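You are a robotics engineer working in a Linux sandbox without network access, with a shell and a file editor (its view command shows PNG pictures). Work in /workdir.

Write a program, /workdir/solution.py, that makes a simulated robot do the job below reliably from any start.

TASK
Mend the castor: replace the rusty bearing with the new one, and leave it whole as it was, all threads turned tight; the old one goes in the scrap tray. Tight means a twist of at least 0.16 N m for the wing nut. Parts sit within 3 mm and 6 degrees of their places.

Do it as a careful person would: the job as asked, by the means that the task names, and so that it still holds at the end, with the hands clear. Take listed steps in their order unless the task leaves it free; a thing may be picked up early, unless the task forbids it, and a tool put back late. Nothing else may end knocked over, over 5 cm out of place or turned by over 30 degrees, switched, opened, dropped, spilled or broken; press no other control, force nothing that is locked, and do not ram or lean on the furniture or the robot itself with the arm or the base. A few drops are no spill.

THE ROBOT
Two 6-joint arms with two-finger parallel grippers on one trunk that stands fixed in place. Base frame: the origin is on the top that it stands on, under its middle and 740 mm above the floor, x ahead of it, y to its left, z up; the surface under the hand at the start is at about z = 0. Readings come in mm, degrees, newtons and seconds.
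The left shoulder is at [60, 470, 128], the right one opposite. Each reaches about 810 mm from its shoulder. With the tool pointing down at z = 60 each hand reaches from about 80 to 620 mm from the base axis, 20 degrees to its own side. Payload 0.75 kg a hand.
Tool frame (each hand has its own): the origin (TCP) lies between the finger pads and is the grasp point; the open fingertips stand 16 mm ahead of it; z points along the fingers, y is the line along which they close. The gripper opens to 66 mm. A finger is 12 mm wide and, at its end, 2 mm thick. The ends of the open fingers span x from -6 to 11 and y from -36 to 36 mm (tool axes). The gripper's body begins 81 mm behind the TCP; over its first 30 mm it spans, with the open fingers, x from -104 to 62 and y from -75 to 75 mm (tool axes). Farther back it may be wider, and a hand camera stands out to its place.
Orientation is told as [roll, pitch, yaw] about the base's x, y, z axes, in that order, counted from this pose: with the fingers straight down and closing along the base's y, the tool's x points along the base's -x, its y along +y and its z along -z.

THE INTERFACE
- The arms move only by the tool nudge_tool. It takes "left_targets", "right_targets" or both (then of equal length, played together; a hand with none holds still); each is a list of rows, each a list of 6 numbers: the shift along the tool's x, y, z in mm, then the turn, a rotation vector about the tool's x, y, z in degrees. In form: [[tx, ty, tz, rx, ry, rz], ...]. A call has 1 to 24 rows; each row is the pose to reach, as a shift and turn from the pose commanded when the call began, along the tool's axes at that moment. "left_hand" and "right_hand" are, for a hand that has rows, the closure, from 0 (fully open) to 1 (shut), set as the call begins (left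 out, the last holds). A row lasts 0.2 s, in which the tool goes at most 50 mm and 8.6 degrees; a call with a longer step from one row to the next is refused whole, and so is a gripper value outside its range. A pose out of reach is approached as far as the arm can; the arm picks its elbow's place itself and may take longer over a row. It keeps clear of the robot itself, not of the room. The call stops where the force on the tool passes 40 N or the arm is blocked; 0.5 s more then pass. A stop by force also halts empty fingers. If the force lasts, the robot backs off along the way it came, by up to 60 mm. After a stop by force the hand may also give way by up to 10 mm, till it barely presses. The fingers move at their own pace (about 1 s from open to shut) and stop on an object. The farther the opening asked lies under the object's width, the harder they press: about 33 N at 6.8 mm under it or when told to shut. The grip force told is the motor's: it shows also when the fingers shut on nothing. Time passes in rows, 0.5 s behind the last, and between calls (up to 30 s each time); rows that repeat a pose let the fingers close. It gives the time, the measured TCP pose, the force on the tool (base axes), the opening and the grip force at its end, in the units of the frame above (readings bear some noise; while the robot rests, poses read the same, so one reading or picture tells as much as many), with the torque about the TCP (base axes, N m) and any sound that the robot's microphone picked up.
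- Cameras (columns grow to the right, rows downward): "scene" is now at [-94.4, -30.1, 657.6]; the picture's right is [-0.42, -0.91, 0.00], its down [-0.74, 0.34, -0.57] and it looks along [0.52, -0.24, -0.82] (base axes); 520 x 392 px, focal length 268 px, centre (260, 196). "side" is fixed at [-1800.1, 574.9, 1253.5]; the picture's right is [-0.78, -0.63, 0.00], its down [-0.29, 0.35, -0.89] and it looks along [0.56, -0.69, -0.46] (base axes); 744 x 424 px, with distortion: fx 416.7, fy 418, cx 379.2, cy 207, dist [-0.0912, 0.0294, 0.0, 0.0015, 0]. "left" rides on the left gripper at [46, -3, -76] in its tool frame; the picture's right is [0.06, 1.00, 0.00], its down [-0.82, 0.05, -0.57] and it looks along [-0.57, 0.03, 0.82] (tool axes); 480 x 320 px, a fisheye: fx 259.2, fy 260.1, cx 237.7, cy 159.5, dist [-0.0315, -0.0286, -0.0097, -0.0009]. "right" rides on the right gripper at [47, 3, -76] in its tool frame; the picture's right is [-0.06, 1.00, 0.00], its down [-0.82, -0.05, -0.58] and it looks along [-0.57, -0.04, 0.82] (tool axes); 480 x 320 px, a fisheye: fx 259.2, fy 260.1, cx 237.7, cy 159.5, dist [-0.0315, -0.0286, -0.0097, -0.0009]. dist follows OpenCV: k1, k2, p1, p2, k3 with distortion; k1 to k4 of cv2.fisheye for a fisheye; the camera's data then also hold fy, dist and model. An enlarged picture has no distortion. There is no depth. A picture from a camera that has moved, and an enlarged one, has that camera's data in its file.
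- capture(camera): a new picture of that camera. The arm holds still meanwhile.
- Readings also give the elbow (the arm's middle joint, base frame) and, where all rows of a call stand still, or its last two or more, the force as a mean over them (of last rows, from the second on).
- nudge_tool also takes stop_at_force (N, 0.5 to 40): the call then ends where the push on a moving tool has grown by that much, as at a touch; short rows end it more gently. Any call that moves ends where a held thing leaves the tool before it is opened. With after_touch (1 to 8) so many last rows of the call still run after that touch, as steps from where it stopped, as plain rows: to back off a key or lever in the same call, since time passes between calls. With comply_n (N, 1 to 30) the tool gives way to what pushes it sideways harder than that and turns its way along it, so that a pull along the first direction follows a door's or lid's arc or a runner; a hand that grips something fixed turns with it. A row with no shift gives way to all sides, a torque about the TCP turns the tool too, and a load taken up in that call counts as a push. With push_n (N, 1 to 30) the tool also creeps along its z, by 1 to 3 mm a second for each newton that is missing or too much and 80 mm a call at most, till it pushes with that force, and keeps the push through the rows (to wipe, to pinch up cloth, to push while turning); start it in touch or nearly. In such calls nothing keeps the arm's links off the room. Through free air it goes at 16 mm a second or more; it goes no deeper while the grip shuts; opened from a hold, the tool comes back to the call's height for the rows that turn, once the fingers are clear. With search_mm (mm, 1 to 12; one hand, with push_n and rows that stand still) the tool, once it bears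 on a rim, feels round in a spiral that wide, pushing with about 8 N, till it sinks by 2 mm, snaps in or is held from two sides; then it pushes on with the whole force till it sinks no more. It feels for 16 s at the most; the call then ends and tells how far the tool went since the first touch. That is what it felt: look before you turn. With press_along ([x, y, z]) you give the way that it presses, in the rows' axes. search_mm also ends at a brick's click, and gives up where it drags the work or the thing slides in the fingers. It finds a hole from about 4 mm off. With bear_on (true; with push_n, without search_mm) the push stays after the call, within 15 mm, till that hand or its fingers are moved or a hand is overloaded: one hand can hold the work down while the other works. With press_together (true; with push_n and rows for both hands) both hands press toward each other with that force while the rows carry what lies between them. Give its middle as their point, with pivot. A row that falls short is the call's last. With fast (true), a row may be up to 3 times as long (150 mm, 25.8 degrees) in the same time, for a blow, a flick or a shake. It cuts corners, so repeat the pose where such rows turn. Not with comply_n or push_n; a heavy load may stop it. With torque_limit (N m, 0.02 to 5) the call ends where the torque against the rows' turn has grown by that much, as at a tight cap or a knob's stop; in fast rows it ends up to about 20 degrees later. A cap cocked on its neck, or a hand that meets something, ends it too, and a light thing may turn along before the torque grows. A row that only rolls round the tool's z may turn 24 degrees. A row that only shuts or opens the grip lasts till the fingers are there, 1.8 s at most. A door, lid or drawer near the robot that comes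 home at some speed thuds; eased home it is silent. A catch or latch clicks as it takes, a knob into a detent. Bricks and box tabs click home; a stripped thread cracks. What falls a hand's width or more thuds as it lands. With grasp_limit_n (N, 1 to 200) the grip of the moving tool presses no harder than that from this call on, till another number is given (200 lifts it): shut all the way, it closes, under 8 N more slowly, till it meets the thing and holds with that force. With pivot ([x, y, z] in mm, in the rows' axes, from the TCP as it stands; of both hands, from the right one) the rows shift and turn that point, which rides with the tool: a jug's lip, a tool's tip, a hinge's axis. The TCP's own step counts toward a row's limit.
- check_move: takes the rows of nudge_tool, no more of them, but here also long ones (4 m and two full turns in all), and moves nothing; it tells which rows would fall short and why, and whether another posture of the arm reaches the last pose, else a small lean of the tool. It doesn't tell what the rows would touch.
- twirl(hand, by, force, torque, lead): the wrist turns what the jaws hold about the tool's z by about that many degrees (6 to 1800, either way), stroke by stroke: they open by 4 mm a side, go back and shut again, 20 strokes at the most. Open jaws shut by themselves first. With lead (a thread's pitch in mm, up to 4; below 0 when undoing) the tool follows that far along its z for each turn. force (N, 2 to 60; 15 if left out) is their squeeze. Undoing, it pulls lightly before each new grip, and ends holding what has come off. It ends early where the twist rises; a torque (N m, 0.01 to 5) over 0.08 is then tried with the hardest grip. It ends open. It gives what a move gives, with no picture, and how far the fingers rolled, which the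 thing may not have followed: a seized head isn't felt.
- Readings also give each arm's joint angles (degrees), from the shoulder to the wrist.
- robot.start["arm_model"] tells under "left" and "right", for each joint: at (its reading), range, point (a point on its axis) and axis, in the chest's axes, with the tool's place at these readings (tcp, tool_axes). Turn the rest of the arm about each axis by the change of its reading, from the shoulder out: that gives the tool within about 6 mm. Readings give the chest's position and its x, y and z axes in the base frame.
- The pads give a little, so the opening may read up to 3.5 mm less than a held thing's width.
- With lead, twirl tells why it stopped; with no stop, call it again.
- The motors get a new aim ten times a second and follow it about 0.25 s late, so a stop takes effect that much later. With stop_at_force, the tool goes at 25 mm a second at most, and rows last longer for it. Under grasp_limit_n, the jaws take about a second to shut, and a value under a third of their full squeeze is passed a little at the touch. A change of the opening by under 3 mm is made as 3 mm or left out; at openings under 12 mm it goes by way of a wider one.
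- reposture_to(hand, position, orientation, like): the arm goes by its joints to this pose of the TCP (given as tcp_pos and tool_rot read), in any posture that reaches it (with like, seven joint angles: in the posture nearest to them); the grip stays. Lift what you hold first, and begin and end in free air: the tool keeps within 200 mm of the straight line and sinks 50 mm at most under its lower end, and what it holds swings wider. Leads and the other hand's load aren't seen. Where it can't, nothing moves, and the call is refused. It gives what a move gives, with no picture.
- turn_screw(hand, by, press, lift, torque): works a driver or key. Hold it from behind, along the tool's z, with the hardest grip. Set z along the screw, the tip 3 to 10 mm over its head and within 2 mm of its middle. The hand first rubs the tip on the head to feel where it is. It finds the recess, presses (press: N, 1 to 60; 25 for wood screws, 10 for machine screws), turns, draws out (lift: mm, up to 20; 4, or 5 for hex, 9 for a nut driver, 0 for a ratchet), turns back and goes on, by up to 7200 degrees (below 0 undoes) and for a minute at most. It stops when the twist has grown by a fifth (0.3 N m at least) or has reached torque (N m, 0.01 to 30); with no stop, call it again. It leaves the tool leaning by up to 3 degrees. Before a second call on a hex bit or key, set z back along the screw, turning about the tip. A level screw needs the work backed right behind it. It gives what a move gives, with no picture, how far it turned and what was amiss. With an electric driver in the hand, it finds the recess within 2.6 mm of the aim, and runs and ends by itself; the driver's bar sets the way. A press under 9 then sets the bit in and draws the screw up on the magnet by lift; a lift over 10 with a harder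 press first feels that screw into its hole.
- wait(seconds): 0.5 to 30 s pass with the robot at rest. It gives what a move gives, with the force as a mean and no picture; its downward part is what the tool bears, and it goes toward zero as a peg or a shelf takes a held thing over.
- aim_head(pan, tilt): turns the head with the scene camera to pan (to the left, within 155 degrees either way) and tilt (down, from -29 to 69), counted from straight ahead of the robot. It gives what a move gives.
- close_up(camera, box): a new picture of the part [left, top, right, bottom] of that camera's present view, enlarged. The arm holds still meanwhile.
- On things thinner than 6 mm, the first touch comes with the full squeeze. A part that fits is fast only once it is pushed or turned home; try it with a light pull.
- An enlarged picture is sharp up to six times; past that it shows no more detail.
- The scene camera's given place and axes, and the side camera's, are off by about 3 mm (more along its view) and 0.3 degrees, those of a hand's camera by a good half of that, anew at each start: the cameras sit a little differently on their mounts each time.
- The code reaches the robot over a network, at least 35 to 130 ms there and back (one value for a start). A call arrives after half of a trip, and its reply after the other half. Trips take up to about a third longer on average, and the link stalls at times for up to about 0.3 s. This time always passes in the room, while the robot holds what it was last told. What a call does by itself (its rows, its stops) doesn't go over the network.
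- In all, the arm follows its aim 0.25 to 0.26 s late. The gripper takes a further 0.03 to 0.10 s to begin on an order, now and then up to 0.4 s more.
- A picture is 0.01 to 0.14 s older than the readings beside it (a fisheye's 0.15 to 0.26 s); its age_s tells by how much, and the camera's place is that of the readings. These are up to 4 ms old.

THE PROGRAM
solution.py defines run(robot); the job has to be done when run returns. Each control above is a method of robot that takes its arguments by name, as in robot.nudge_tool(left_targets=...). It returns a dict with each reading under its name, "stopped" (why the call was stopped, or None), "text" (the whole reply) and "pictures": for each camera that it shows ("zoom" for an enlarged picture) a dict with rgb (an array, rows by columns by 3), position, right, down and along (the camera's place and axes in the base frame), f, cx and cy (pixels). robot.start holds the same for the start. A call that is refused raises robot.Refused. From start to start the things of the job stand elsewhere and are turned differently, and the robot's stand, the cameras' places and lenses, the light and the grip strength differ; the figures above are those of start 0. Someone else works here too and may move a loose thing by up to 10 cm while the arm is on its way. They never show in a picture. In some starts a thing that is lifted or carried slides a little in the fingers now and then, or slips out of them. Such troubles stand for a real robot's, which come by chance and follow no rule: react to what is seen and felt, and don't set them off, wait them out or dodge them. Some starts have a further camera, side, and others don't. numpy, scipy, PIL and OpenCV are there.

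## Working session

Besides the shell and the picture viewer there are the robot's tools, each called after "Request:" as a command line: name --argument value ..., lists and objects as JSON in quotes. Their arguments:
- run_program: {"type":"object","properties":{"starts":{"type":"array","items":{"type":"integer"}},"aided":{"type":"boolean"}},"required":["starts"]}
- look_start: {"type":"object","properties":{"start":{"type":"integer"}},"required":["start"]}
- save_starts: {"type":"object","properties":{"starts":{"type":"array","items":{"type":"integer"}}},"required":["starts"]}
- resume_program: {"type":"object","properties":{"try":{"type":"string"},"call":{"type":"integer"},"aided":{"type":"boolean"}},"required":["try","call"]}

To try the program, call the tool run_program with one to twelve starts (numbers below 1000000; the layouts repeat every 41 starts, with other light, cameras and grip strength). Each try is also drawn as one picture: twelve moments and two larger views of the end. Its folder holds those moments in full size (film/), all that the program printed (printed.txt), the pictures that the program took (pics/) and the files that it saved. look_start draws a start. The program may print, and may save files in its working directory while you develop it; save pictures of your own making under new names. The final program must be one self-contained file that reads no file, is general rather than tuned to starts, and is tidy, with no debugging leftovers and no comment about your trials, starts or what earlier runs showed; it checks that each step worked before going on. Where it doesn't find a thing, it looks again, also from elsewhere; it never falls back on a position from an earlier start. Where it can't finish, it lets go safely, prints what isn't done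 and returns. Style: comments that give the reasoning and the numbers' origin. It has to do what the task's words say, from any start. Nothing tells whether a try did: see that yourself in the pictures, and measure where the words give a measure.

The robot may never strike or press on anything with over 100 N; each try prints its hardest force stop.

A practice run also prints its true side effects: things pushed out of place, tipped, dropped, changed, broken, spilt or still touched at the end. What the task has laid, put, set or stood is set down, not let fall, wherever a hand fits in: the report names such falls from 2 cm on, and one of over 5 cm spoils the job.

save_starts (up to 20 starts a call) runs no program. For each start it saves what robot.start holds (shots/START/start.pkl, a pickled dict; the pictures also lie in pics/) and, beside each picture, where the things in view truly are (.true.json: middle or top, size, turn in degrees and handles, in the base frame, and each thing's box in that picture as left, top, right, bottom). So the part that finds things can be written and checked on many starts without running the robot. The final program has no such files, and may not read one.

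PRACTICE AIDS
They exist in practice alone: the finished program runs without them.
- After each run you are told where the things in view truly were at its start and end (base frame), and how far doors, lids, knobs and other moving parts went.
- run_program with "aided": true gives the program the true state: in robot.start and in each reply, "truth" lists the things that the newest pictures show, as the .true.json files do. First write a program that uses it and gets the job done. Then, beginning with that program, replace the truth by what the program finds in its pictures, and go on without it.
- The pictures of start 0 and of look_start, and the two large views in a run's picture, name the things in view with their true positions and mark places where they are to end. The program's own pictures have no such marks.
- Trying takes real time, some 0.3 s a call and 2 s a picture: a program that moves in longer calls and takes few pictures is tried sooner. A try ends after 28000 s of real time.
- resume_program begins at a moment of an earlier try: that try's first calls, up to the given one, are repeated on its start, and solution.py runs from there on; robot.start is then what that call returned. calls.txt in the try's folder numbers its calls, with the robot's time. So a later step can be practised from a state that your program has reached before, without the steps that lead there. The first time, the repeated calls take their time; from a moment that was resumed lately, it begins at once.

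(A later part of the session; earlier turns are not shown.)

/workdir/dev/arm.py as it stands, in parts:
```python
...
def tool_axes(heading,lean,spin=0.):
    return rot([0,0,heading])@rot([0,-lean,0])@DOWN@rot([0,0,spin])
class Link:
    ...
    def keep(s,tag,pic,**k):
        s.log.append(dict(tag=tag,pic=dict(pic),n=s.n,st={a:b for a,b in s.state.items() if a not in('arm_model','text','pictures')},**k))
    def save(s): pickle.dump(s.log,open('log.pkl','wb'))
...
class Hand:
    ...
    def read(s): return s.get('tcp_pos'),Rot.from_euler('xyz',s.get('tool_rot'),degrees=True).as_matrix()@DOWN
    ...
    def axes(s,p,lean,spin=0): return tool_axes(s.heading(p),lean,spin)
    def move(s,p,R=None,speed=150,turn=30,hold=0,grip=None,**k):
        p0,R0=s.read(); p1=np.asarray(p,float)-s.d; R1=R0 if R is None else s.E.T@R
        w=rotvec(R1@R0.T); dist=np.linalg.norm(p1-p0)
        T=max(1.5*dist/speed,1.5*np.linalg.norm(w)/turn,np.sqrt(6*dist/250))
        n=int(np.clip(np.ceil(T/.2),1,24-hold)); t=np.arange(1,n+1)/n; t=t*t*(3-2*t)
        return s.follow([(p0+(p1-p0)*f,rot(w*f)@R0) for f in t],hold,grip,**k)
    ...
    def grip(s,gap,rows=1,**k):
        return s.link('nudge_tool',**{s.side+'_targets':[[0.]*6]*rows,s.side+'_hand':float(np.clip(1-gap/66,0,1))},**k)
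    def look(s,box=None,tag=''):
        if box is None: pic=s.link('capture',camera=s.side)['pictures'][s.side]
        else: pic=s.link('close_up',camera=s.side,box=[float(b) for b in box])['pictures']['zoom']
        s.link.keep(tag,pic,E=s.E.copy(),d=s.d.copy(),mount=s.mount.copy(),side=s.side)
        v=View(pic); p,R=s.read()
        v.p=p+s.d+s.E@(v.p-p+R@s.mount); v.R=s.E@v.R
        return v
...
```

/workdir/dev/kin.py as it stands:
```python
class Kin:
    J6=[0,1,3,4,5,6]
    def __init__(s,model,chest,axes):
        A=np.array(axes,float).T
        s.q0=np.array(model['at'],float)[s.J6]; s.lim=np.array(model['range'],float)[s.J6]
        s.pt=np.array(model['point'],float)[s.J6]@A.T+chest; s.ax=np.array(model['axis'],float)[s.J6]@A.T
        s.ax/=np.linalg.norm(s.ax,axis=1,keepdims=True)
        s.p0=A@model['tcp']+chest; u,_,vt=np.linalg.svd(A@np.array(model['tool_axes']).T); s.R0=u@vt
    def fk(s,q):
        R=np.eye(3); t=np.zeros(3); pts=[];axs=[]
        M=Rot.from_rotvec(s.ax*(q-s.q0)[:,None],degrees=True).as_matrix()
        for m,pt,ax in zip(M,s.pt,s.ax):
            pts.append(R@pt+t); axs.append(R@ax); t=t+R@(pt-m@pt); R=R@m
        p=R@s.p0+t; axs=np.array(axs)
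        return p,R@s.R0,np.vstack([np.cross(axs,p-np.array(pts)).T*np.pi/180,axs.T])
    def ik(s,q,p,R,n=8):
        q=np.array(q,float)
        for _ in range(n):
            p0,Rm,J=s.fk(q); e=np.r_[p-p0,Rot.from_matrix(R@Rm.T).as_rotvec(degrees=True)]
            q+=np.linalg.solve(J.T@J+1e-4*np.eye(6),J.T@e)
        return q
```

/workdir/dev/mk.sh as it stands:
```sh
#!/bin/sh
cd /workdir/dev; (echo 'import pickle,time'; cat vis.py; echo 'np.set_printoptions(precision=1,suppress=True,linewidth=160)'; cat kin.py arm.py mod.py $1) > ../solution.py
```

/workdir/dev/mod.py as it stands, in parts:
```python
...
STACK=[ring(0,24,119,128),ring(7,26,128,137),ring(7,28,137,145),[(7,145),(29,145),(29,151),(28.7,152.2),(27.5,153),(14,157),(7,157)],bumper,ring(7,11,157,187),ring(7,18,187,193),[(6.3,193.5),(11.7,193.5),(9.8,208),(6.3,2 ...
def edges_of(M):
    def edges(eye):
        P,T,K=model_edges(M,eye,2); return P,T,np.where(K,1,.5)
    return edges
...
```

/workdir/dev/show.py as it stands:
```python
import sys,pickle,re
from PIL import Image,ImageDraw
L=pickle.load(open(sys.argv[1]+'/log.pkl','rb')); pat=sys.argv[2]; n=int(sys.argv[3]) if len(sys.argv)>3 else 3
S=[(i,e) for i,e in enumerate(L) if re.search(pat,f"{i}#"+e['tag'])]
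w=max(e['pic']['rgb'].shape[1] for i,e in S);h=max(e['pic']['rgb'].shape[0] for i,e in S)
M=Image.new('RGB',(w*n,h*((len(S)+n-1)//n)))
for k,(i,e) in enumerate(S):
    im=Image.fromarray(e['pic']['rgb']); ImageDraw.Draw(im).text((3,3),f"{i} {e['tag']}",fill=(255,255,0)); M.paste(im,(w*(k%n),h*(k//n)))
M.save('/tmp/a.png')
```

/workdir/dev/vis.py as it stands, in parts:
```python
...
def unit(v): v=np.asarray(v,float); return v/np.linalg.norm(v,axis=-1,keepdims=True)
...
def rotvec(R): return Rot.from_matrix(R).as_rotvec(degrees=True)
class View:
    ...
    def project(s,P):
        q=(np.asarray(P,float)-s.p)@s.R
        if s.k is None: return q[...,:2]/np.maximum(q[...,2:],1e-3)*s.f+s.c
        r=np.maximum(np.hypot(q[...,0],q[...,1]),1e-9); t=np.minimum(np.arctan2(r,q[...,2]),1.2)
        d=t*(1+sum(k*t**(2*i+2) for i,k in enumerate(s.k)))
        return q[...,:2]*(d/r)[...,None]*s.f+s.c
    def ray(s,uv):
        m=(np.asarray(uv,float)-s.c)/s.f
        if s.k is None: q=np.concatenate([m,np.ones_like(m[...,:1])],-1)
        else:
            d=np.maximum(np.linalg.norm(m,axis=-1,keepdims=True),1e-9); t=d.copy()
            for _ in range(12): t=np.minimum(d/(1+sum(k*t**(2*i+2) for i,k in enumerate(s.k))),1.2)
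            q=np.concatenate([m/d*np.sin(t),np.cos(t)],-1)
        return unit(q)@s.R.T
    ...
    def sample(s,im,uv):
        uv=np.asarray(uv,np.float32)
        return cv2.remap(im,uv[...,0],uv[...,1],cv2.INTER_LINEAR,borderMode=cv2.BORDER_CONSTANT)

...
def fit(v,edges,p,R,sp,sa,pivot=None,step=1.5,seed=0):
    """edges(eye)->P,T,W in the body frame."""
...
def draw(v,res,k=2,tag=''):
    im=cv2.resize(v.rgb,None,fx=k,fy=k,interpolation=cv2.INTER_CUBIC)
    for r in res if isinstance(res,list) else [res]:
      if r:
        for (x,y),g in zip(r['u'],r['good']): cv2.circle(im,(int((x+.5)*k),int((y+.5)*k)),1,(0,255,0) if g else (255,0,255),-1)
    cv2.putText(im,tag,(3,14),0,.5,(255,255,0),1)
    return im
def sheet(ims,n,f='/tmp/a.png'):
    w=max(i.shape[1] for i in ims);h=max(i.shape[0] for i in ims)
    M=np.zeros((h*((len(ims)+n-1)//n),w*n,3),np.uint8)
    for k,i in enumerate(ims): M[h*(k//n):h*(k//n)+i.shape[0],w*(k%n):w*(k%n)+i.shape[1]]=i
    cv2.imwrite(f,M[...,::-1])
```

```bash
cd /workdir; python - <<'E'
import pickle,numpy as np
np.set_printoptions(precision=1,suppress=True,linewidth=160)
d=pickle.load(open('shots/1/start.pkl','rb'))
print(d.keys())
for s in('left','right'):
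    m=d['arm_model'][s]
    for k,v in m.items(): print(s,k,np.array(v).tolist())
for s in range(0,60,4):
    d=pickle.load(open(f'shots/{s}/start.pkl','rb'))
    print(s,d['left_tcp_pos'],d['right_tcp_pos'],d['chest position'],d['head pan, tilt'],np.array(d['pictures']['scene']['position']),np.array(d['arm_model']['left']['point'][1]))
E
cat runs/014_start1/printed.txt | cut -c1-220 | head -30
```

```text
dict_keys(['stopped', 'text', 'clock', 'left_tcp_pos', 'left_tool_rot', 'left_contact_force', 'left_ft_torque', 'left_finger_gap', 'left_gripper_force', 'left_joint angles', 'left_elbow', 'right_tcp_pos', 'right_tool_rot', 'right_contact_force', 'right_ft_torque', 'right_finger_gap', 'right_gripper_force', 'right_joint angles', 'right_elbow', 'chest position', 'chest axes', 'head pan, tilt', 'pictures', 'arm_model'])
left at [-0.32, -19.1, 0.01, 91.07, 0.08, 109.0, -0.3]
left range [[-175.0, 175.0], [-104.0, 70.0], [0.0, 0.0], [2.0, 178.0], [-175.0, 175.0], [-105.0, 126.0], [-175.0, 175.0]]
left point [[60.0, 470.0, -48.0], [60.0, 470.0, 0.0], [60.0, 470.0, 0.0], [18.1, 469.8, 303.0], [208.3, 470.8, 364.9], [303.4, 471.4, 395.8], [301.6, 471.2, 291.1]]
left axis [[0.0, 0.0, -1.0], [-0.0057, 1.0, 0.0], [0.0, 0.0, 0.0], [-0.0057, 1.0, 0.0], [-0.9509, -0.0054, -0.3094], [-0.0052, 1.0, -0.0013], [0.017, 0.0014, 0.9999]]
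left slides [False, False, False, False, False, False, False]
left tcp [300.1, 471.1, 196.1]
left tool_axes [[-0.9999, -0.0008, 0.0162], [-0.0008, 1.0, -0.0014], [-0.0162, -0.0014, -0.9999]]
right at [0.17, -19.07, 0.0, 91.01, -0.17, 108.97, 0.11]
right range [[-175.0, 175.0], [-104.0, 70.0], [0.0, 0.0], [2.0, 178.0], [-175.0, 175.0], [-105.0, 126.0], [-175.0, 175.0]]
right point [[60.0, -470.0, -48.0], [60.0, -470.0, 0.0], [60.0, -470.0, 0.0], [18.3, -470.1, 303.0], [208.4, -469.6, 365.0], [303.5, -469.3, 396.0], [301.8, -469.6, 291.3]]
right axis [[0.0, 0.0, 1.0], [-0.003, 1.0, 0.0], [0.0, 0.0, 0.0], [-0.003, 1.0, 0.0], [0.9507, 0.0028, 0.3101], [-0.002, 1.0, -0.0029], [-0.0158, -0.0029, -0.9999]]
right slides [False, False, False, False, False, False, False]
right tcp [300.4, -469.9, 196.3]
right tool_axes [[-0.9999, 0.0007, 0.015], [0.0006, 1.0, -0.0029], [-0.015, -0.0029, -0.9999]]
0 [300.6, 469.8, 362.2] [289.8, -302.3, 367.7] [0.0, 0.1, 127.9] [-24.7, 55.0] [-94.4 -30.1 657.6] [ 60. 470.   0.]
4 [255.2, 138.6, 366.6] [300.3, -470.0, 324.1] [-0.2, -0.2, 128.0] [-15.9, 45.7] [-82.3 -22.1 670.1] [ 60. 470.   0.]
8 [300.3, 469.2, 323.9] [300.1, -469.7, 324.4] [-0.1, 0.1, 128.0] [-12.7, 48.9] [-83.9 -17.1 665.6] [ 60. 470.   0.]
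12 [300.3, 471.0, 324.2] [300.4, -470.3, 324.2] [0.1, 0.0, 128.1] [-20.9, 58.3] [-96.1 -24.4 653.5] [ 60. 470.   0.]
16 [258.9, 130.5, 365.5] [300.0, -469.7, 323.9] [-0.2, 0.1, 128.0] [5.2, 54.9] [-88.1   6.5 657.7] [ 60. 470.   0.]
20 [300.2, 469.8, 323.9] [300.2, -469.2, 324.1] [0.1, -0.2, 128.1] [-16.9, 61.7] [-98.1 -18.8 649.7] [ 60. 470.   0.]
24 [299.8, 470.9, 323.6] [300.3, -470.2, 323.9] [-0.0, -0.1, 127.9] [-20.2, 49.7] [-87.5 -26.6 664.5] [ 60. 470.   0.]
28 [300.2, 469.4, 324.4] [300.0, -469.7, 324.4] [0.0, 0.0, 128.0] [-2.2, 50.6] [-83.6  -2.9 663.3] [ 60. 470.   0.]
32 [256.0, 136.9, 366.5] [300.4, -469.5, 324.3] [0.1, -0.2, 127.9] [4.4, 47.6] [-81.    6.  667.5] [ 60. 470.   0.]
36 [300.0, 470.2, 323.8] [300.3, -469.6, 323.7] [-0.1, 0.1, 127.8] [-9.4, 65.4] [-100.6   -9.9  645.6] [ 60. 470.   0.]
40 [301.2, 468.9, 361.1] [300.1, -189.0, 366.9] [-0.0, -0.1, 127.9] [-16.5, 64.0] [-100.6  -17.6  647. ] [ 60. 470.   0.]
44 [256.0, 135.9, 366.1] [300.4, -470.4, 324.2] [-0.1, 0.0, 128.0] [6.9, 55.7] [-89.1   8.6 656.8] [ 60. 470.   0.]
48 [300.0, 469.1, 324.0] [300.4, -470.1, 324.2] [0.1, 0.2, 127.9] [-14.7, 49.8] [-85.4 -19.6 664.4] [ 60. 470.   0.]
52 [300.9, 469.9, 361.6] [256.3, -134.7, 366.2] [-0.2, -0.1, 127.8] [-14.6, 46.9] [-82.8 -20.1 668.4] [ 60. 470.   0.]
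56 [301.2, 469.0, 360.4] [253.1, -141.2, 366.6] [-0.1, -0.0, 128.1] [-4.6, 58.1] [-91.5  -5.6 653.9] [ 60. 470.   0.]
dict_keys(['stopped', 'text', 'clock', 'left_tcp_pos', 'left_tool_rot', 'left_contact_force', 'left_ft_torque', 'left_finger_gap', 'left_gripper_force', 'left_joint angles', 'left_elbow', 'right_tcp_pos', 'right_tool_rot
roll0 None t 98.9 tcp [ -0.3  -0.2 217.3] F [ 1.2  0.3 -0.5] Tz -0.14 gap 20.8 18.9 j7 143.0 nut [350.0, 70.0, 209.0] -118.0 0 [197.0, 221.0]
roll1 None t 107.5 tcp [ -0.3  -0.8 218.6] F [ 7.6 -6.4  1.1] Tz -0.15 gap 20.5 17.5 j7 143.0 nut [350.0, 70.0, 210.0] 62.0 0 [198.0, 222.0]
roll2 None t 116.2 tcp [ -0.2  -0.1 222.5] F [ 0.8  0.6 -0.5] Tz -0.18 gap 20.5 17.8 j7 142.9 nut [350.0, 70.0, 211.0] -117.0 0 [199.0, 223.0]
roll3 None t 124.8 tcp [ -0.2   0.5 222.8] F [ 6.6 -6.4  3. ] Tz -0.2 gap 20.5 18.0 j7 142.9 nut [350.0, 70.0, 212.0] 64.0 0 [200.0, 224.0]
roll4 None t 133.8 tcp [ -0.1  -1.1 222.7] F [-2.7  5.4 -1.8] Tz -0.18 gap 20.5 18.5 j7 143.4 nut [350.0, 70.0, 213.0] -115.0 0 [201.0, 225.0]
roll5 None t 142.3 tcp [ -0.3  -0.  223.5] F [ 3.5 -4.   0.8] Tz -0.16 gap 20.5 18.8 j7 142.9 nut [350.0, 70.0, 213.0] 65.0 0 [201.0, 226.0]
roll6 None t 150.7 tcp [ -0.2  -0.  224.3] F [-5.   8.6 -4. ] Tz -0.13 gap 20.5 18.8 j7 142.9 nut [350.0, 70.0, 214.0] -115.0 0 [202.0, 226.0]
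roll7 None t 159.3 tcp [ -0.2  -0.3 223.4] F [-3.   4.9 -1.5] Tz -0.15 gap 20.5 18.1 j7 143.0 nut [350.0, 70.0, 215.0] 65.0 0 [203.0, 227.0]
roll8 None t 168.0 tcp [ -0.4  -1.4 224.6] F [ -6.5  11.1 -12. ] Tz -0.15 gap 20.5 18.3 j7 143.2 nut [350.0, 70.0, 216.0] -114.0 0 [204.0, 228.0]
roll9 None t 176.4 tcp [ -0.5   0.3 226.8] F [-6.9 11.5 -9.5] Tz -0.12 gap 20.5 18.4 j7 143.0 nut [349.0, 70.0, 218.0] 66.0 1 [206.0, 231.0]
roll10 None t 184.8 tcp [ -0.4  -1.  228.2] F [-5.3  7.1 -0.9] Tz -0.13 gap 20.5 18.2 j7 142.9 nut [350.0, 70.0, 218.0] -111.0 1 [206.0, 230.0]
roll11 None t 193.5 tcp [ -0.7   0.7 229.3] F [-5.   8.6 -6.1] Tz -0.07 gap 20.5 18.1 j7 143.1 nut [349.0, 71.0, 218.0] 67.0 1 [206.0, 231.0]
roll12 None t 202.3 tcp [ -0.5  -0.2 229.4] F [ 4.9 -4.3  1.1] Tz -0.1 gap 20.5 18.1 j7 142.9 nut [350.0, 70.0, 217.0] -113.0 1 [205.0, 230.0]
roll13 None t 211.1 tcp [ -0.6  -0.  230.3] F [ 1.7 -0.8  0.4] Tz -0.11 gap 20.5 18.1 j7 143.0 nut [350.0, 71.0, 217.0] 67.0 3 [204.0, 230.0]
roll14 stopped in row 8 (left hand): the held thing left the tool; the commanded pose is now the measured one t 219.8 tcp [  5.7   3.3 232.6] F [-3.3  6.  -3.1] Tz 0.1 gap 0.0 0.1 j7 118.5 nut [350.0, 70.0, 216.0] -106.0
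roll15 stopped in row 4 (left hand): the held thing left the tool; the commanded pose is now the measured one t 229.3 tcp [  3.8   1.7 231.8] F [-6.8  8.9 -6.3] Tz 0.08 gap 0.0 25.8 j7 6.5 nut [350.0, 70.0, 216.0] -121.0
roll16 None t 239.4 tcp [  4.    4.2 231.8] F [ 0.5 -0.2  0.1] Tz -0.12 gap 0.0 17.6 j7 5.7 nut [350.0, 70.0, 216.0] 134.0 0 [204.0, 228.0]
roll17 None t 248.5 tcp [  3.7   4.3 234.9] F [-5.8  8.1 -4. ] Tz -0.1 gap 0.0 0.0 j7 5.8 nut [350.0, 70.0, 216.0] 134.0 0 [204.0, 228.0]
roll18 None t 257.8 tcp [  3.6   4.4 234.7] F [-2.8  4.3 -1.8] Tz -0.08 gap 0.0 7.3 j7 5.5 nut [350.0, 70.0, 216.0] 134.0 0 [204.0, 228.0]
roll19 None t 267.0 tcp [  3.6   4.  235.8] F [-6.8  8.6 -4.9] Tz -0.08 gap 0.0 4.0 j7 5.8 nut [350.0, 70.0, 216.0] 134.0 0 [204.0, 228.0]
roll20 None t 276.3 tcp [  3.5   3.9 237. ] F [-0.3  1.4 -0.1] Tz -0.09 gap 0.0 7.8 j7 5.4 nut [350.0, 70.0, 216.0] 134.0 0 [204.0, 228.0]
roll21 None t 285.4 tcp [  4.1   3.9 237.1] F [-3.   4.6 -2. ] Tz -0.12 gap 0.0 7.5 j7 5.6 nut [350.0, 70.0, 216.0] 134.0 0 [204.0, 228.0]
roll22 None t 294.7 tcp [  3.8   4.1 238.5] F [-10.1  13.8  -8.5] Tz -0.12 gap 0.6 0.0 j7 6.0 nut [350.0, 70.0, 216.0] 134.0 0 [204.0, 228.0]
roll23 None t 303.9 tcp [  3.7   3.4 237.1] F [-1.8  2.  -1.7] Tz -0.06 gap 0.0 7.7 j7 5.5 nut [350.0, 70.0, 216.0] 134.0 0 [204.0, 228.0]
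roll24 None t 312.9 tcp [  4.4   3.3 239.6] F [-3.   3.3 -1.7] Tz -0.1 gap 0.0 0.1 j7 5.4 nut [350.0, 70.0, 216.0] 134.0 0 [204.0, 228.0]
roll25 None t 321.9 tcp [  3.2   3.9 240. ] F [-6.9  9.1 -7.1] Tz -0.07 gap 0.0 0.7 j7 5.6 nut [350.0, 70.0, 216.0] 134.0 0 [204.0, 228.0]
```

```bash
cd /workdir/dev; cat > e10.py <<'E'
def run(robot):
    b=Link(robot); h=Hand(b,'left')
    b('aim_head',pan=45,tilt=35)
    def shot(tag):
        v=View(b('capture',camera='scene')['pictures']['scene']); p,R=h.read(); c=v.project(p-R[:,2]*100)
        d=np.linalg.norm(p-R[:,2]*100-v.p); s=v.f[0]*170/d
        b.keep(tag,b('close_up',camera='scene',box=[float(x) for x in (c[0]-s*1.33,c[1]-s,c[0]+s*1.33,c[1]+s)])['pictures']['zoom'])
    P=np.array([280,330,380.])
    for sp in (0,90,-90,170):
        h.move(P,tool_axes(45,-0,sp) if sp!=170 else tool_axes(45,0,-180),hold=2,turn=40); shot('g%d'%sp)
        if sp==90: h.move(P,tool_axes(45,0,0),turn=40)
    h.move(P,tool_axes(45,0,-45),turn=40)
    h.move([330,300,200],h.axes([330,300,200],15),hold=2,turn=40)
    for g in (66,30,0):
        h.grip(g,rows=6); h.look(None,'f%d'%g); h.look([120,40,360,280],'z%d'%g)
    b.save()
E
sh mk.sh e10.py
```

```text
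(no output)
```

Request:
run_program --starts '[1]' --aided true

```text
start 1: the program ran to its end; ended at 35 s after 25 calls; force stops 0; side effects: none; picture: runs/015_start1/film.png
truly, at the start (base frame, mm): new bearing middle [126.0, -77.0, 5.0], turned 18.0 degrees; top race middle [350.0, 70.0, 141.0], turned -90.0 degrees; dust cover middle [350.0, 70.0, 151.0], turned -90.0 degrees; steel sleeve middle [350.0, 70.0, 172.0], turned -90.0 degrees; red bumper middle [350.0, 70.0, 168.0], turned -90.0 degrees; thick washer middle [350.0, 70.0, 190.0], turned -90.0 degrees; wing nut middle [350.0, 70.0, 206.0], turned -90.0 degrees; rusty bearing middle [350.0, 70.0, 133.0], turned -90.0 degrees; castor scrap top [330.0, -230.0, 4.0], turned -90.0 degrees; letter o tile middle [320.0, 515.0, 29.0], turned -90.0 degrees; rupee tile middle [235.0, 515.0, 29.0], turned -90.0 degrees; figure nine tile middle [320.0, 585.0, 29.0], turned -90.0 degrees; letter y tile middle [235.0, 585.0, 29.0], turned -90.0 degrees; figure one tile middle [405.0, 585.0, 29.0], turned -90.0 degrees; tile stand middle [320.0, 585.0, 8.0], turned -90.0 degrees; letter i tile middle [320.0, 655.0, 29.0], turned -90.0 degrees
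truly, at the end (base frame, mm): new bearing middle [126.0, -77.0, 5.0], turned 18.0 degrees; top race middle [350.0, 70.0, 141.0], turned -90.0 degrees; dust cover middle [350.0, 70.0, 151.0], turned -90.0 degrees; steel sleeve middle [350.0, 70.0, 172.0], turned -90.0 degrees; red bumper middle [350.0, 70.0, 168.0], turned -90.0 degrees; thick washer middle [350.0, 70.0, 190.0], turned -90.0 degrees; wing nut middle [350.0, 70.0, 206.0], turned -90.0 degrees; rusty bearing middle [350.0, 70.0, 133.0], turned -90.0 degrees; castor scrap top [330.0, -230.0, 4.0], turned -90.0 degrees; letter o tile middle [320.0, 515.0, 29.0], turned -90.0 degrees; rupee tile middle [235.0, 515.0, 29.0], turned -90.0 degrees; figure nine tile middle [320.0, 585.0, 29.0], turned -90.0 degrees; figure one tile middle [405.0, 585.0, 29.0], turned -90.0 degrees; tile stand middle [320.0, 585.0, 8.0], turned -90.0 degrees; letter y tile middle [235.0, 585.0, 29.0], turned -90.0 degrees; green pump head middle [277.0, -660.0, 14.0], turned -90.0 degrees
```

```bash
cd /workdir; python dev/show.py runs/015_start1 '#g' 2; cp /tmp/a.png /tmp/b.png; python dev/show.py runs/015_start1 '#z' 3
```

```text
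(no output)
```

View /tmp/b.png

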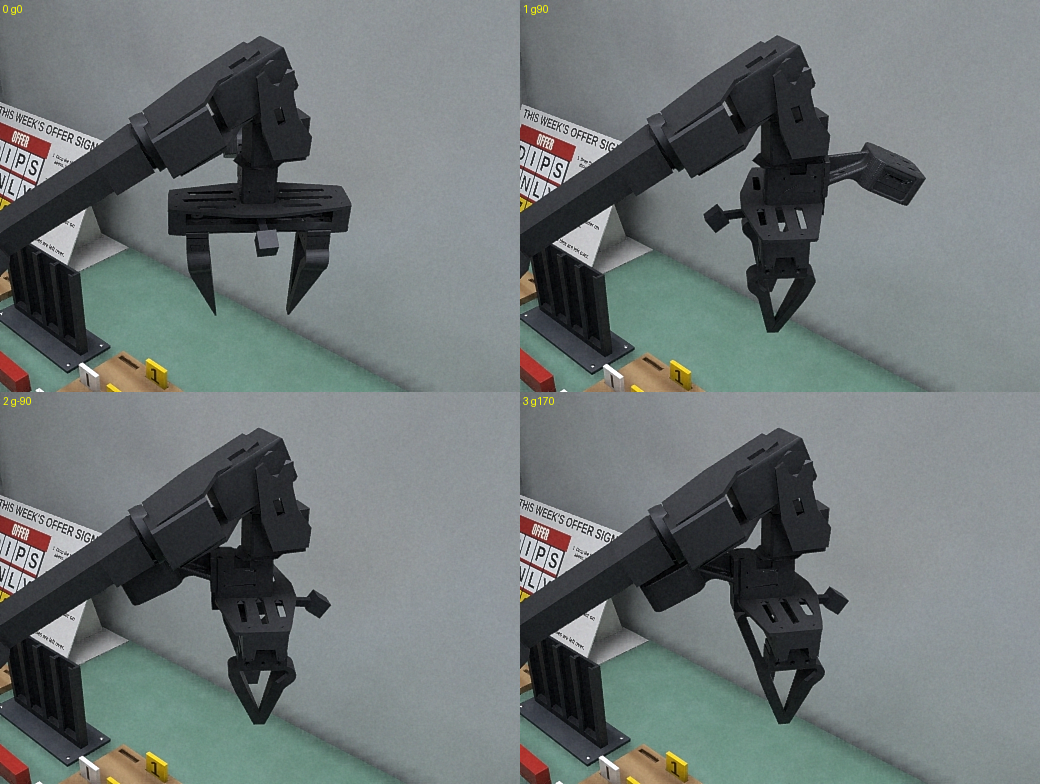

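View /tmp/a.png

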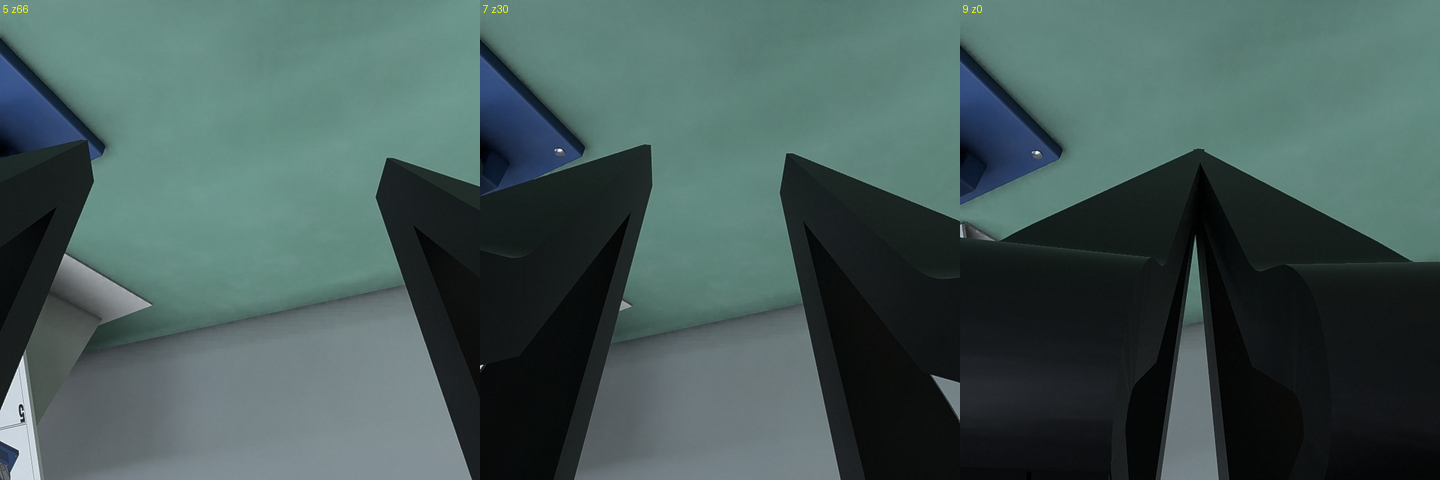

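```bash
cd /workdir/dev; cat > v3.py <<'E'
exec(open('vis.py').read()); import pickle
np.set_printoptions(precision=2,suppress=True,linewidth=160)
from scipy.optimize import least_squares
DOWN=np.diag([-1.,1.,-1.])
def toolview(pic,st,side):
    v=View(pic); p=np.array(st[side+'_tcp_pos']); R=Rot.from_euler('xyz',st[side+'_tool_rot'],degrees=True).as_matrix()@DOWN
    v.p=R.T@(v.p-p); v.R=R.T@v.R; return v
L=pickle.load(open('../runs/015_start1/log.pkl','rb'))
V={e['tag']:(toolview(e['pic'],e['st'],'left'),e['st']['left_finger_gap']) for e in L if e['tag'][0]=='z'}
for k,(v,g) in V.items(): print(k,v.p,g,v.f,v.c)
# points: name -> {tag:(left px,right px)}
pts={'near_out':{'z66':((81,139.5),(393,158)),'z30':((164,144.5),(313,153))},
'near_in':{'z66':((87,140),(387,157.5)),'z30':((170.5,145),(306.5,152.5))},
'far_in':{'z66':((93.5,181),(376,197)),'z30':((171.5,185),(299.5,192.5))}}
for n,o in pts.items():
    def res(x):
        r=[]
        for tag,(a,b) in o.items():
            v,g=V[tag]
            r+=list(v.project([x[0],x[3]-g/2-x[1],x[2]])-a)+list(v.project([x[0],x[3]+g/2+x[1],x[2]])-b)
        return r
    s=least_squares(res,[0,0,16,0]); print(n,s.x,np.abs(s.fun).max())
ims=[]
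for k in('z66','z30'):
    v,g=V[k]
    for c in ((87,160),(385,178)) if k=='z66' else((168,165),(305,172)):
        ims.append(cv2.resize((np.sqrt(v.rgb[c[1]-35:c[1]+35,c[0]-25:c[0]+25]/255)*255).astype(np.uint8),None,fx=6,fy=6,interpolation=cv2.INTER_CUBIC))
sheet(ims,4)
E
python v3.py
```

```text
z66 [ 46.47  -3.56 -77.25] 66.0 [429.5 429.5] [233.7 238.2]
z30 [ 46.5   -3.68 -77.13] 30.1 [429.5 429.5] [233.7 238.2]
z0 [ 46.06  -3.39 -77.24] 0.0 [429.5 429.5] [233.7 238.2]
near_out [ 8.53  1.32 11.21 -0.3 ] 0.7799956045545855
near_in [ 8.76 -0.2  10.68 -0.34] 0.6131402664689176
far_in [-1.22 -0.2  10.82 -0.32] 0.6692016201521938
```

View /tmp/a.png

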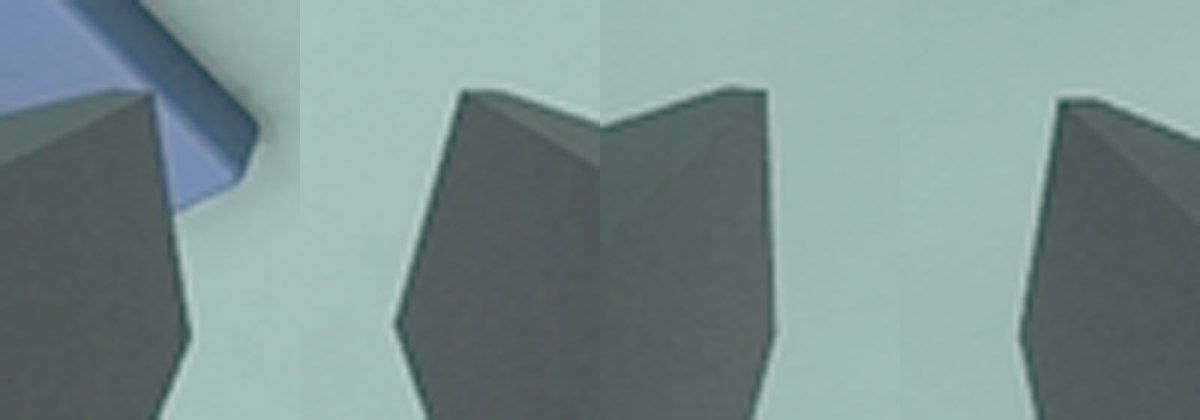

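```bash
cd /workdir/dev; cat > v4.py <<'E'
exec(open('v3.py').read().split('# points')[0])
def line(P0,obs,x0):
    def res(x):
        r=[]
        for tag,(a,b) in obs.items():
            v,g=V[tag]
            for sg,px in((-1,a),(1,b)):
                A=np.array([P0[0],-.32+sg*(g/2+P0[1]),P0[2]]); B=A+[x[0],sg*x[1],-30]
                u0,u1=v.project(A),v.project(B); t=unit(u1-u0); r.append(t[0]*(px[1]-u0[1])-t[1]*(px[0]-u0[0]))
        return r
    s=least_squares(res,x0); print(s.x,s.fun); return s.x
def edge_at(tag,p,d):
    v=V[tag][0]; s=np.arange(-8,8.01,.1); uv=np.array(p)+s[:,None]*np.array(d); g=v.sample(v.rgb[...,1].astype(np.float32),uv[None])[0]
    k=np.argmax(abs(np.gradient(ndi.gaussian_filter1d(g,5)))); return uv[k]
far={'z66':(edge_at('z66',(18,360),(1,0)),edge_at('z66',(444,400),(1,0))),'z30':(edge_at('z30',(113,400),(1,0)),edge_at('z30',(344,400),(1,0)))}
near={'z66':(edge_at('z66',(10,152),(0,1)),edge_at('z66',(470,183),(0,1))),'z30':(edge_at('z30',(20,187),(0,1)),edge_at('z30',(460,211),(0,1)))}
a=line([-1.22,-.2,10.8],far,[-10,0]); b=line([8.7,1.3,10.8],near,[10,10])
def finger_edges(g,off=np.zeros(3)):
    P=[];T=[]
    for sg in(-1,1):
        for A,D in(([-1.22,-.2,10.8],[a[0],a[1],-30]),([8.7,1.3,10.8],[b[0]*.6,b[1]*.6,-18]),([-1.22,-.2,10.8],[9.9,0,0])):
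            t=np.linspace(.08,.92,12)[:,None]; Q=(np.array(A)+[0,g/2,0]+t*D)*[1,sg,1]
            P.append(Q); T.append(np.tile(unit(np.array(D)*[1,sg,1]),(12,1)))
    P=np.vstack(P); return lambda eye:(P,np.vstack(T),np.ones(len(P)))
for k,(v,g) in V.items():
    r=fit(v,finger_edges(g),np.zeros(3),np.eye(3),2,0); print(k,r['p'],r['q'],r['sd'][:3])
out={'left':[],'right':[]}
for s in range(60):
    st=pickle.load(open(f'../shots/{s}/start.pkl','rb'))
    for side in out:
        v=toolview(st['pictures'][side],st,side); r=fit(v,finger_edges(st[side+'_finger_gap']),[-1,0,2],np.eye(3),2.5,0)
        out[side].append(np.r_[r['p'],r['q'],v.p])
for side,o in out.items():
    o=np.array(o); k=o[:,3]>.7; print(side,k.sum(),o[k].mean(0),o[k].std(0))
print(out['left'][1])
E
python v4.py
```

```text
z66 [ 46.47  -3.56 -77.25] 66.0 [429.5 429.5] [233.7 238.2]
z30 [ 46.5   -3.68 -77.13] 30.1 [429.5 429.5] [233.7 238.2]
z0 [ 46.06  -3.39 -77.24] 0.0 [429.5 429.5] [233.7 238.2]
[-11.32   3.14] [ 0.01 -0.1   0.25  0.37]
[ 5.64 14.2 ] [0.99 0.23 0.33 0.63]
z66 [-0.03 -0.36  0.19] 1.0 [0.06 0.04 0.12]
z30 [-0.13 -0.4   0.28] 1.0 [0.1  0.04 0.25]
z0 [-0.75 -0.18 -0.39] 0.6111111111111112 [0.76 0.09 1.78]
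left 60 [  0.09   0.01   3.18   0.99  46.47  -2.77 -77.12] [1.55 1.35 1.86 0.01 0.5  0.57 0.19]
right 60 [ -0.03   0.03   5.     0.99  46.42   2.79 -75.08] [1.44 1.13 1.96 0.02 0.38 0.38 0.22]
[  0.68   0.06   0.24   1.    47.12  -3.23 -77.06]
```

```bash
cd /workdir; python - <<'E'
import pickle,glob
for r in ('012_start1','013_start1','011_start1','007_start1','006_start1'):
    try: L=pickle.load(open(f'runs/{r}/log.pkl','rb'))
    except Exception as e: print(r,e); continue
    print(r,[(i,e['tag'],e['pic']['rgb'].shape[0]) for i,e in enumerate(L)][:14])
E
cat dev/e8.py
```

```text
012_start1 [Errno 2] No such file or directory: 'runs/012_start1/log.pkl'
013_start1 [(0, '', 480), (1, 'above', 480), (2, 'at', 480), (3, 'before', 480), (4, 'grip', 480), (5, 'roll-5', 480), (6, 'roll-5', 480), (7, 'roll-10', 480), (8, 'roll-25', 480), (9, 'roll-45', 480), (10, 'roll-90', 480), (11, 'back', 480), (12, 'roll', 480), (13, 'back', 480)]
011_start1 [Errno 2] No such file or directory: 'runs/011_start1/log.pkl'
007_start1 [(0, 's200:left', 320), (1, 's200:zleft', 480), (2, 's200:zleft', 480), (3, 's150:left', 320), (4, 's150:zleft', 480), (5, 's150:zleft', 480), (6, 'g0:left', 320), (7, 'g0.35:left', 320), (8, 'g0.7:left', 320), (9, 'g1:left', 320), (10, 'g1:zleft', 480)]
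006_start1 [Errno 2] No such file or directory: 'runs/006_start1/log.pkl'
def run(robot):
    b=Link(robot); C=np.r_[b.thing('wing nut')['centre'][:2],0]
    h=Hand(b,'left' if C[1]>0 else 'right'); u=unit((C-h.shoulder)*[1,1,0]); t=np.cross(UP,u)
    R=h.axes(C,15); h.goto(C+[0,0,260]-60*u,R,tries=1); T=C+[0,0,215]-50*u; h.goto(T,R,tries=1,hold=3)
    sight(h,C,first=True); rng=np.random.default_rng(0); out=[]
    for i in range(10):
        P=T+rng.normal(size=3)*(6 if i%2 else 2); e=[]
        for k in range(3):
            h.goto(P,R,tries=1); e.append(np.array([u,t,UP])@(h.pose()[0]-P))
        out.append(np.linalg.norm(e,axis=1))
    print('rms after 1,2,3 moves',np.sqrt((np.array(out)**2).mean(0)),'max',np.max(out,0))
    h.goto(C+[0,0,255]-40*u,R,tries=1)
    hd=-90 if h.side=='left' else 90
    R=tool_axes(hd,0); h.goto(C+[0,0,245],R,tries=2,hold=2); sight(h,C,tag='above')
    h.goto(C+[0,0,245],R); h.goto(C+[0,0,213],R,speed=40); sight(h,C,tag='at'); h.goto(C+[0,0,213],R)
    def rep(tag,o=None):
        F,Tq,g,gf=h.get('contact_force'),h.get('ft_torque'),h.get('finger_gap'),h.get('gripper_force')
        h.look([120,20,360,260],tag); n=b.thing('wing nut')
        print(tag,o and o['stopped'],'tcp',h.pose()[0]-C,'F',F,'T',list(map(float,Tq)),'gap',g,gf,'j7',h.get('joint angles')[6],'nut',n['centre'],n['yaw'],n['tilt'],n['foot_top_z'])
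    rep('before')
    rep('grip',h.grip(0,grasp_limit_n=20))
    def roll(a,dz=0,**k):
        n=int(np.ceil(abs(a)/15)); return b('nudge_tool',**{h.side+'_targets':[[0,0,-dz*(i+1)/n,0,0,a*(i+1)/n] for i in range(n)]},**k)
    for a in (-5,-5,-10,-25,-45,-90): rep('roll%d'%a,roll(a))
    for k in range(2):
        h.grip(66); roll(180); rep('back'); h.grip(0); rep('roll',roll(-180))
    b.save()
```

```bash
cd /workdir; python dev/show.py runs/013_start1 '^(0|1|4)#' 3
```

```text
(no output)
```

View /tmp/a.png

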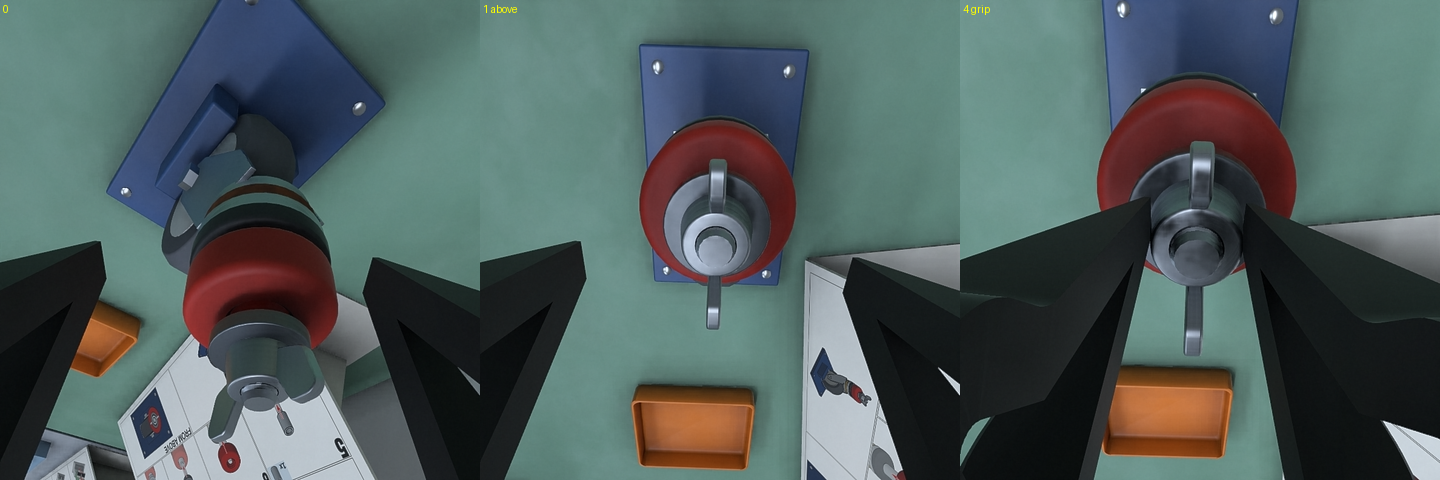

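```bash
cd /workdir/dev; cat > v5.py <<'E'
exec(open('vis.py').read()); exec(open('mod.py').read()); import pickle
np.set_printoptions(precision=2,suppress=True,linewidth=160)
L=pickle.load(open('../runs/013_start1/log.pkl','rb')); C=np.array([350,70,0.])
v=View(L[0]['pic'])
rgb=v.rgb.astype(float); m=(rgb[...,0]>1.8*rgb[...,1])&(rgb[...,0]>1.7*rgb[...,2])&(rgb[...,2]>.7*rgb[...,1])
lab,n=ndi.label(m); k=np.argmax(np.bincount(lab.ravel())[1:])+1; c=ndi.center_of_mass(lab==k)[::-1]
B=C+[0,0,168.]; p=v.p+v.ray(c)*np.linalg.norm(B-v.p)-[0,0,168]
r=fit(v,edges_of(STACK),p,np.eye(3),4,[3,3,0],pivot=[0,0,168]); r=fit(v,edges_of(STACK),r['p'],r['R'],2,[2,2,0],pivot=[0,0,168])
print(r['q'],r['p'],rotvec(r['R']))
ims=[]
for off in(-2,):
    y,z=np.meshgrid(np.arange(-32,32,.0625),np.arange(225,185,-.0625))
    P=np.stack([0*y+off,y,z],-1)@r['R'].T+r['p']
    im=v.sample((np.sqrt(v.rgb/255)*255).astype(np.uint8),v.project(P))
    for a in range(-30,31,5): cv2.line(im,(int((a+32)*16),0),(int((a+32)*16),639),(255,255,0),1); cv2.putText(im,str(a),(int((a+32)*16)+2,12),0,.4,(255,255,0))
    for a in range(190,221,5): cv2.line(im,(0,int((225-a)*16)),(1023,int((225-a)*16)),(255,255,0),1); cv2.putText(im,str(a),(2,int((225-a)*16)-2),0,.4,(255,255,0))
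    ims.append(im)
ims.append(draw(v,r,2)[320:,200:800])
sheet(ims,2)
E
python v5.py
```

```text
0.7963414634146342 [355.36  88.46   0.31] [3.47 0.47 0.03]
```

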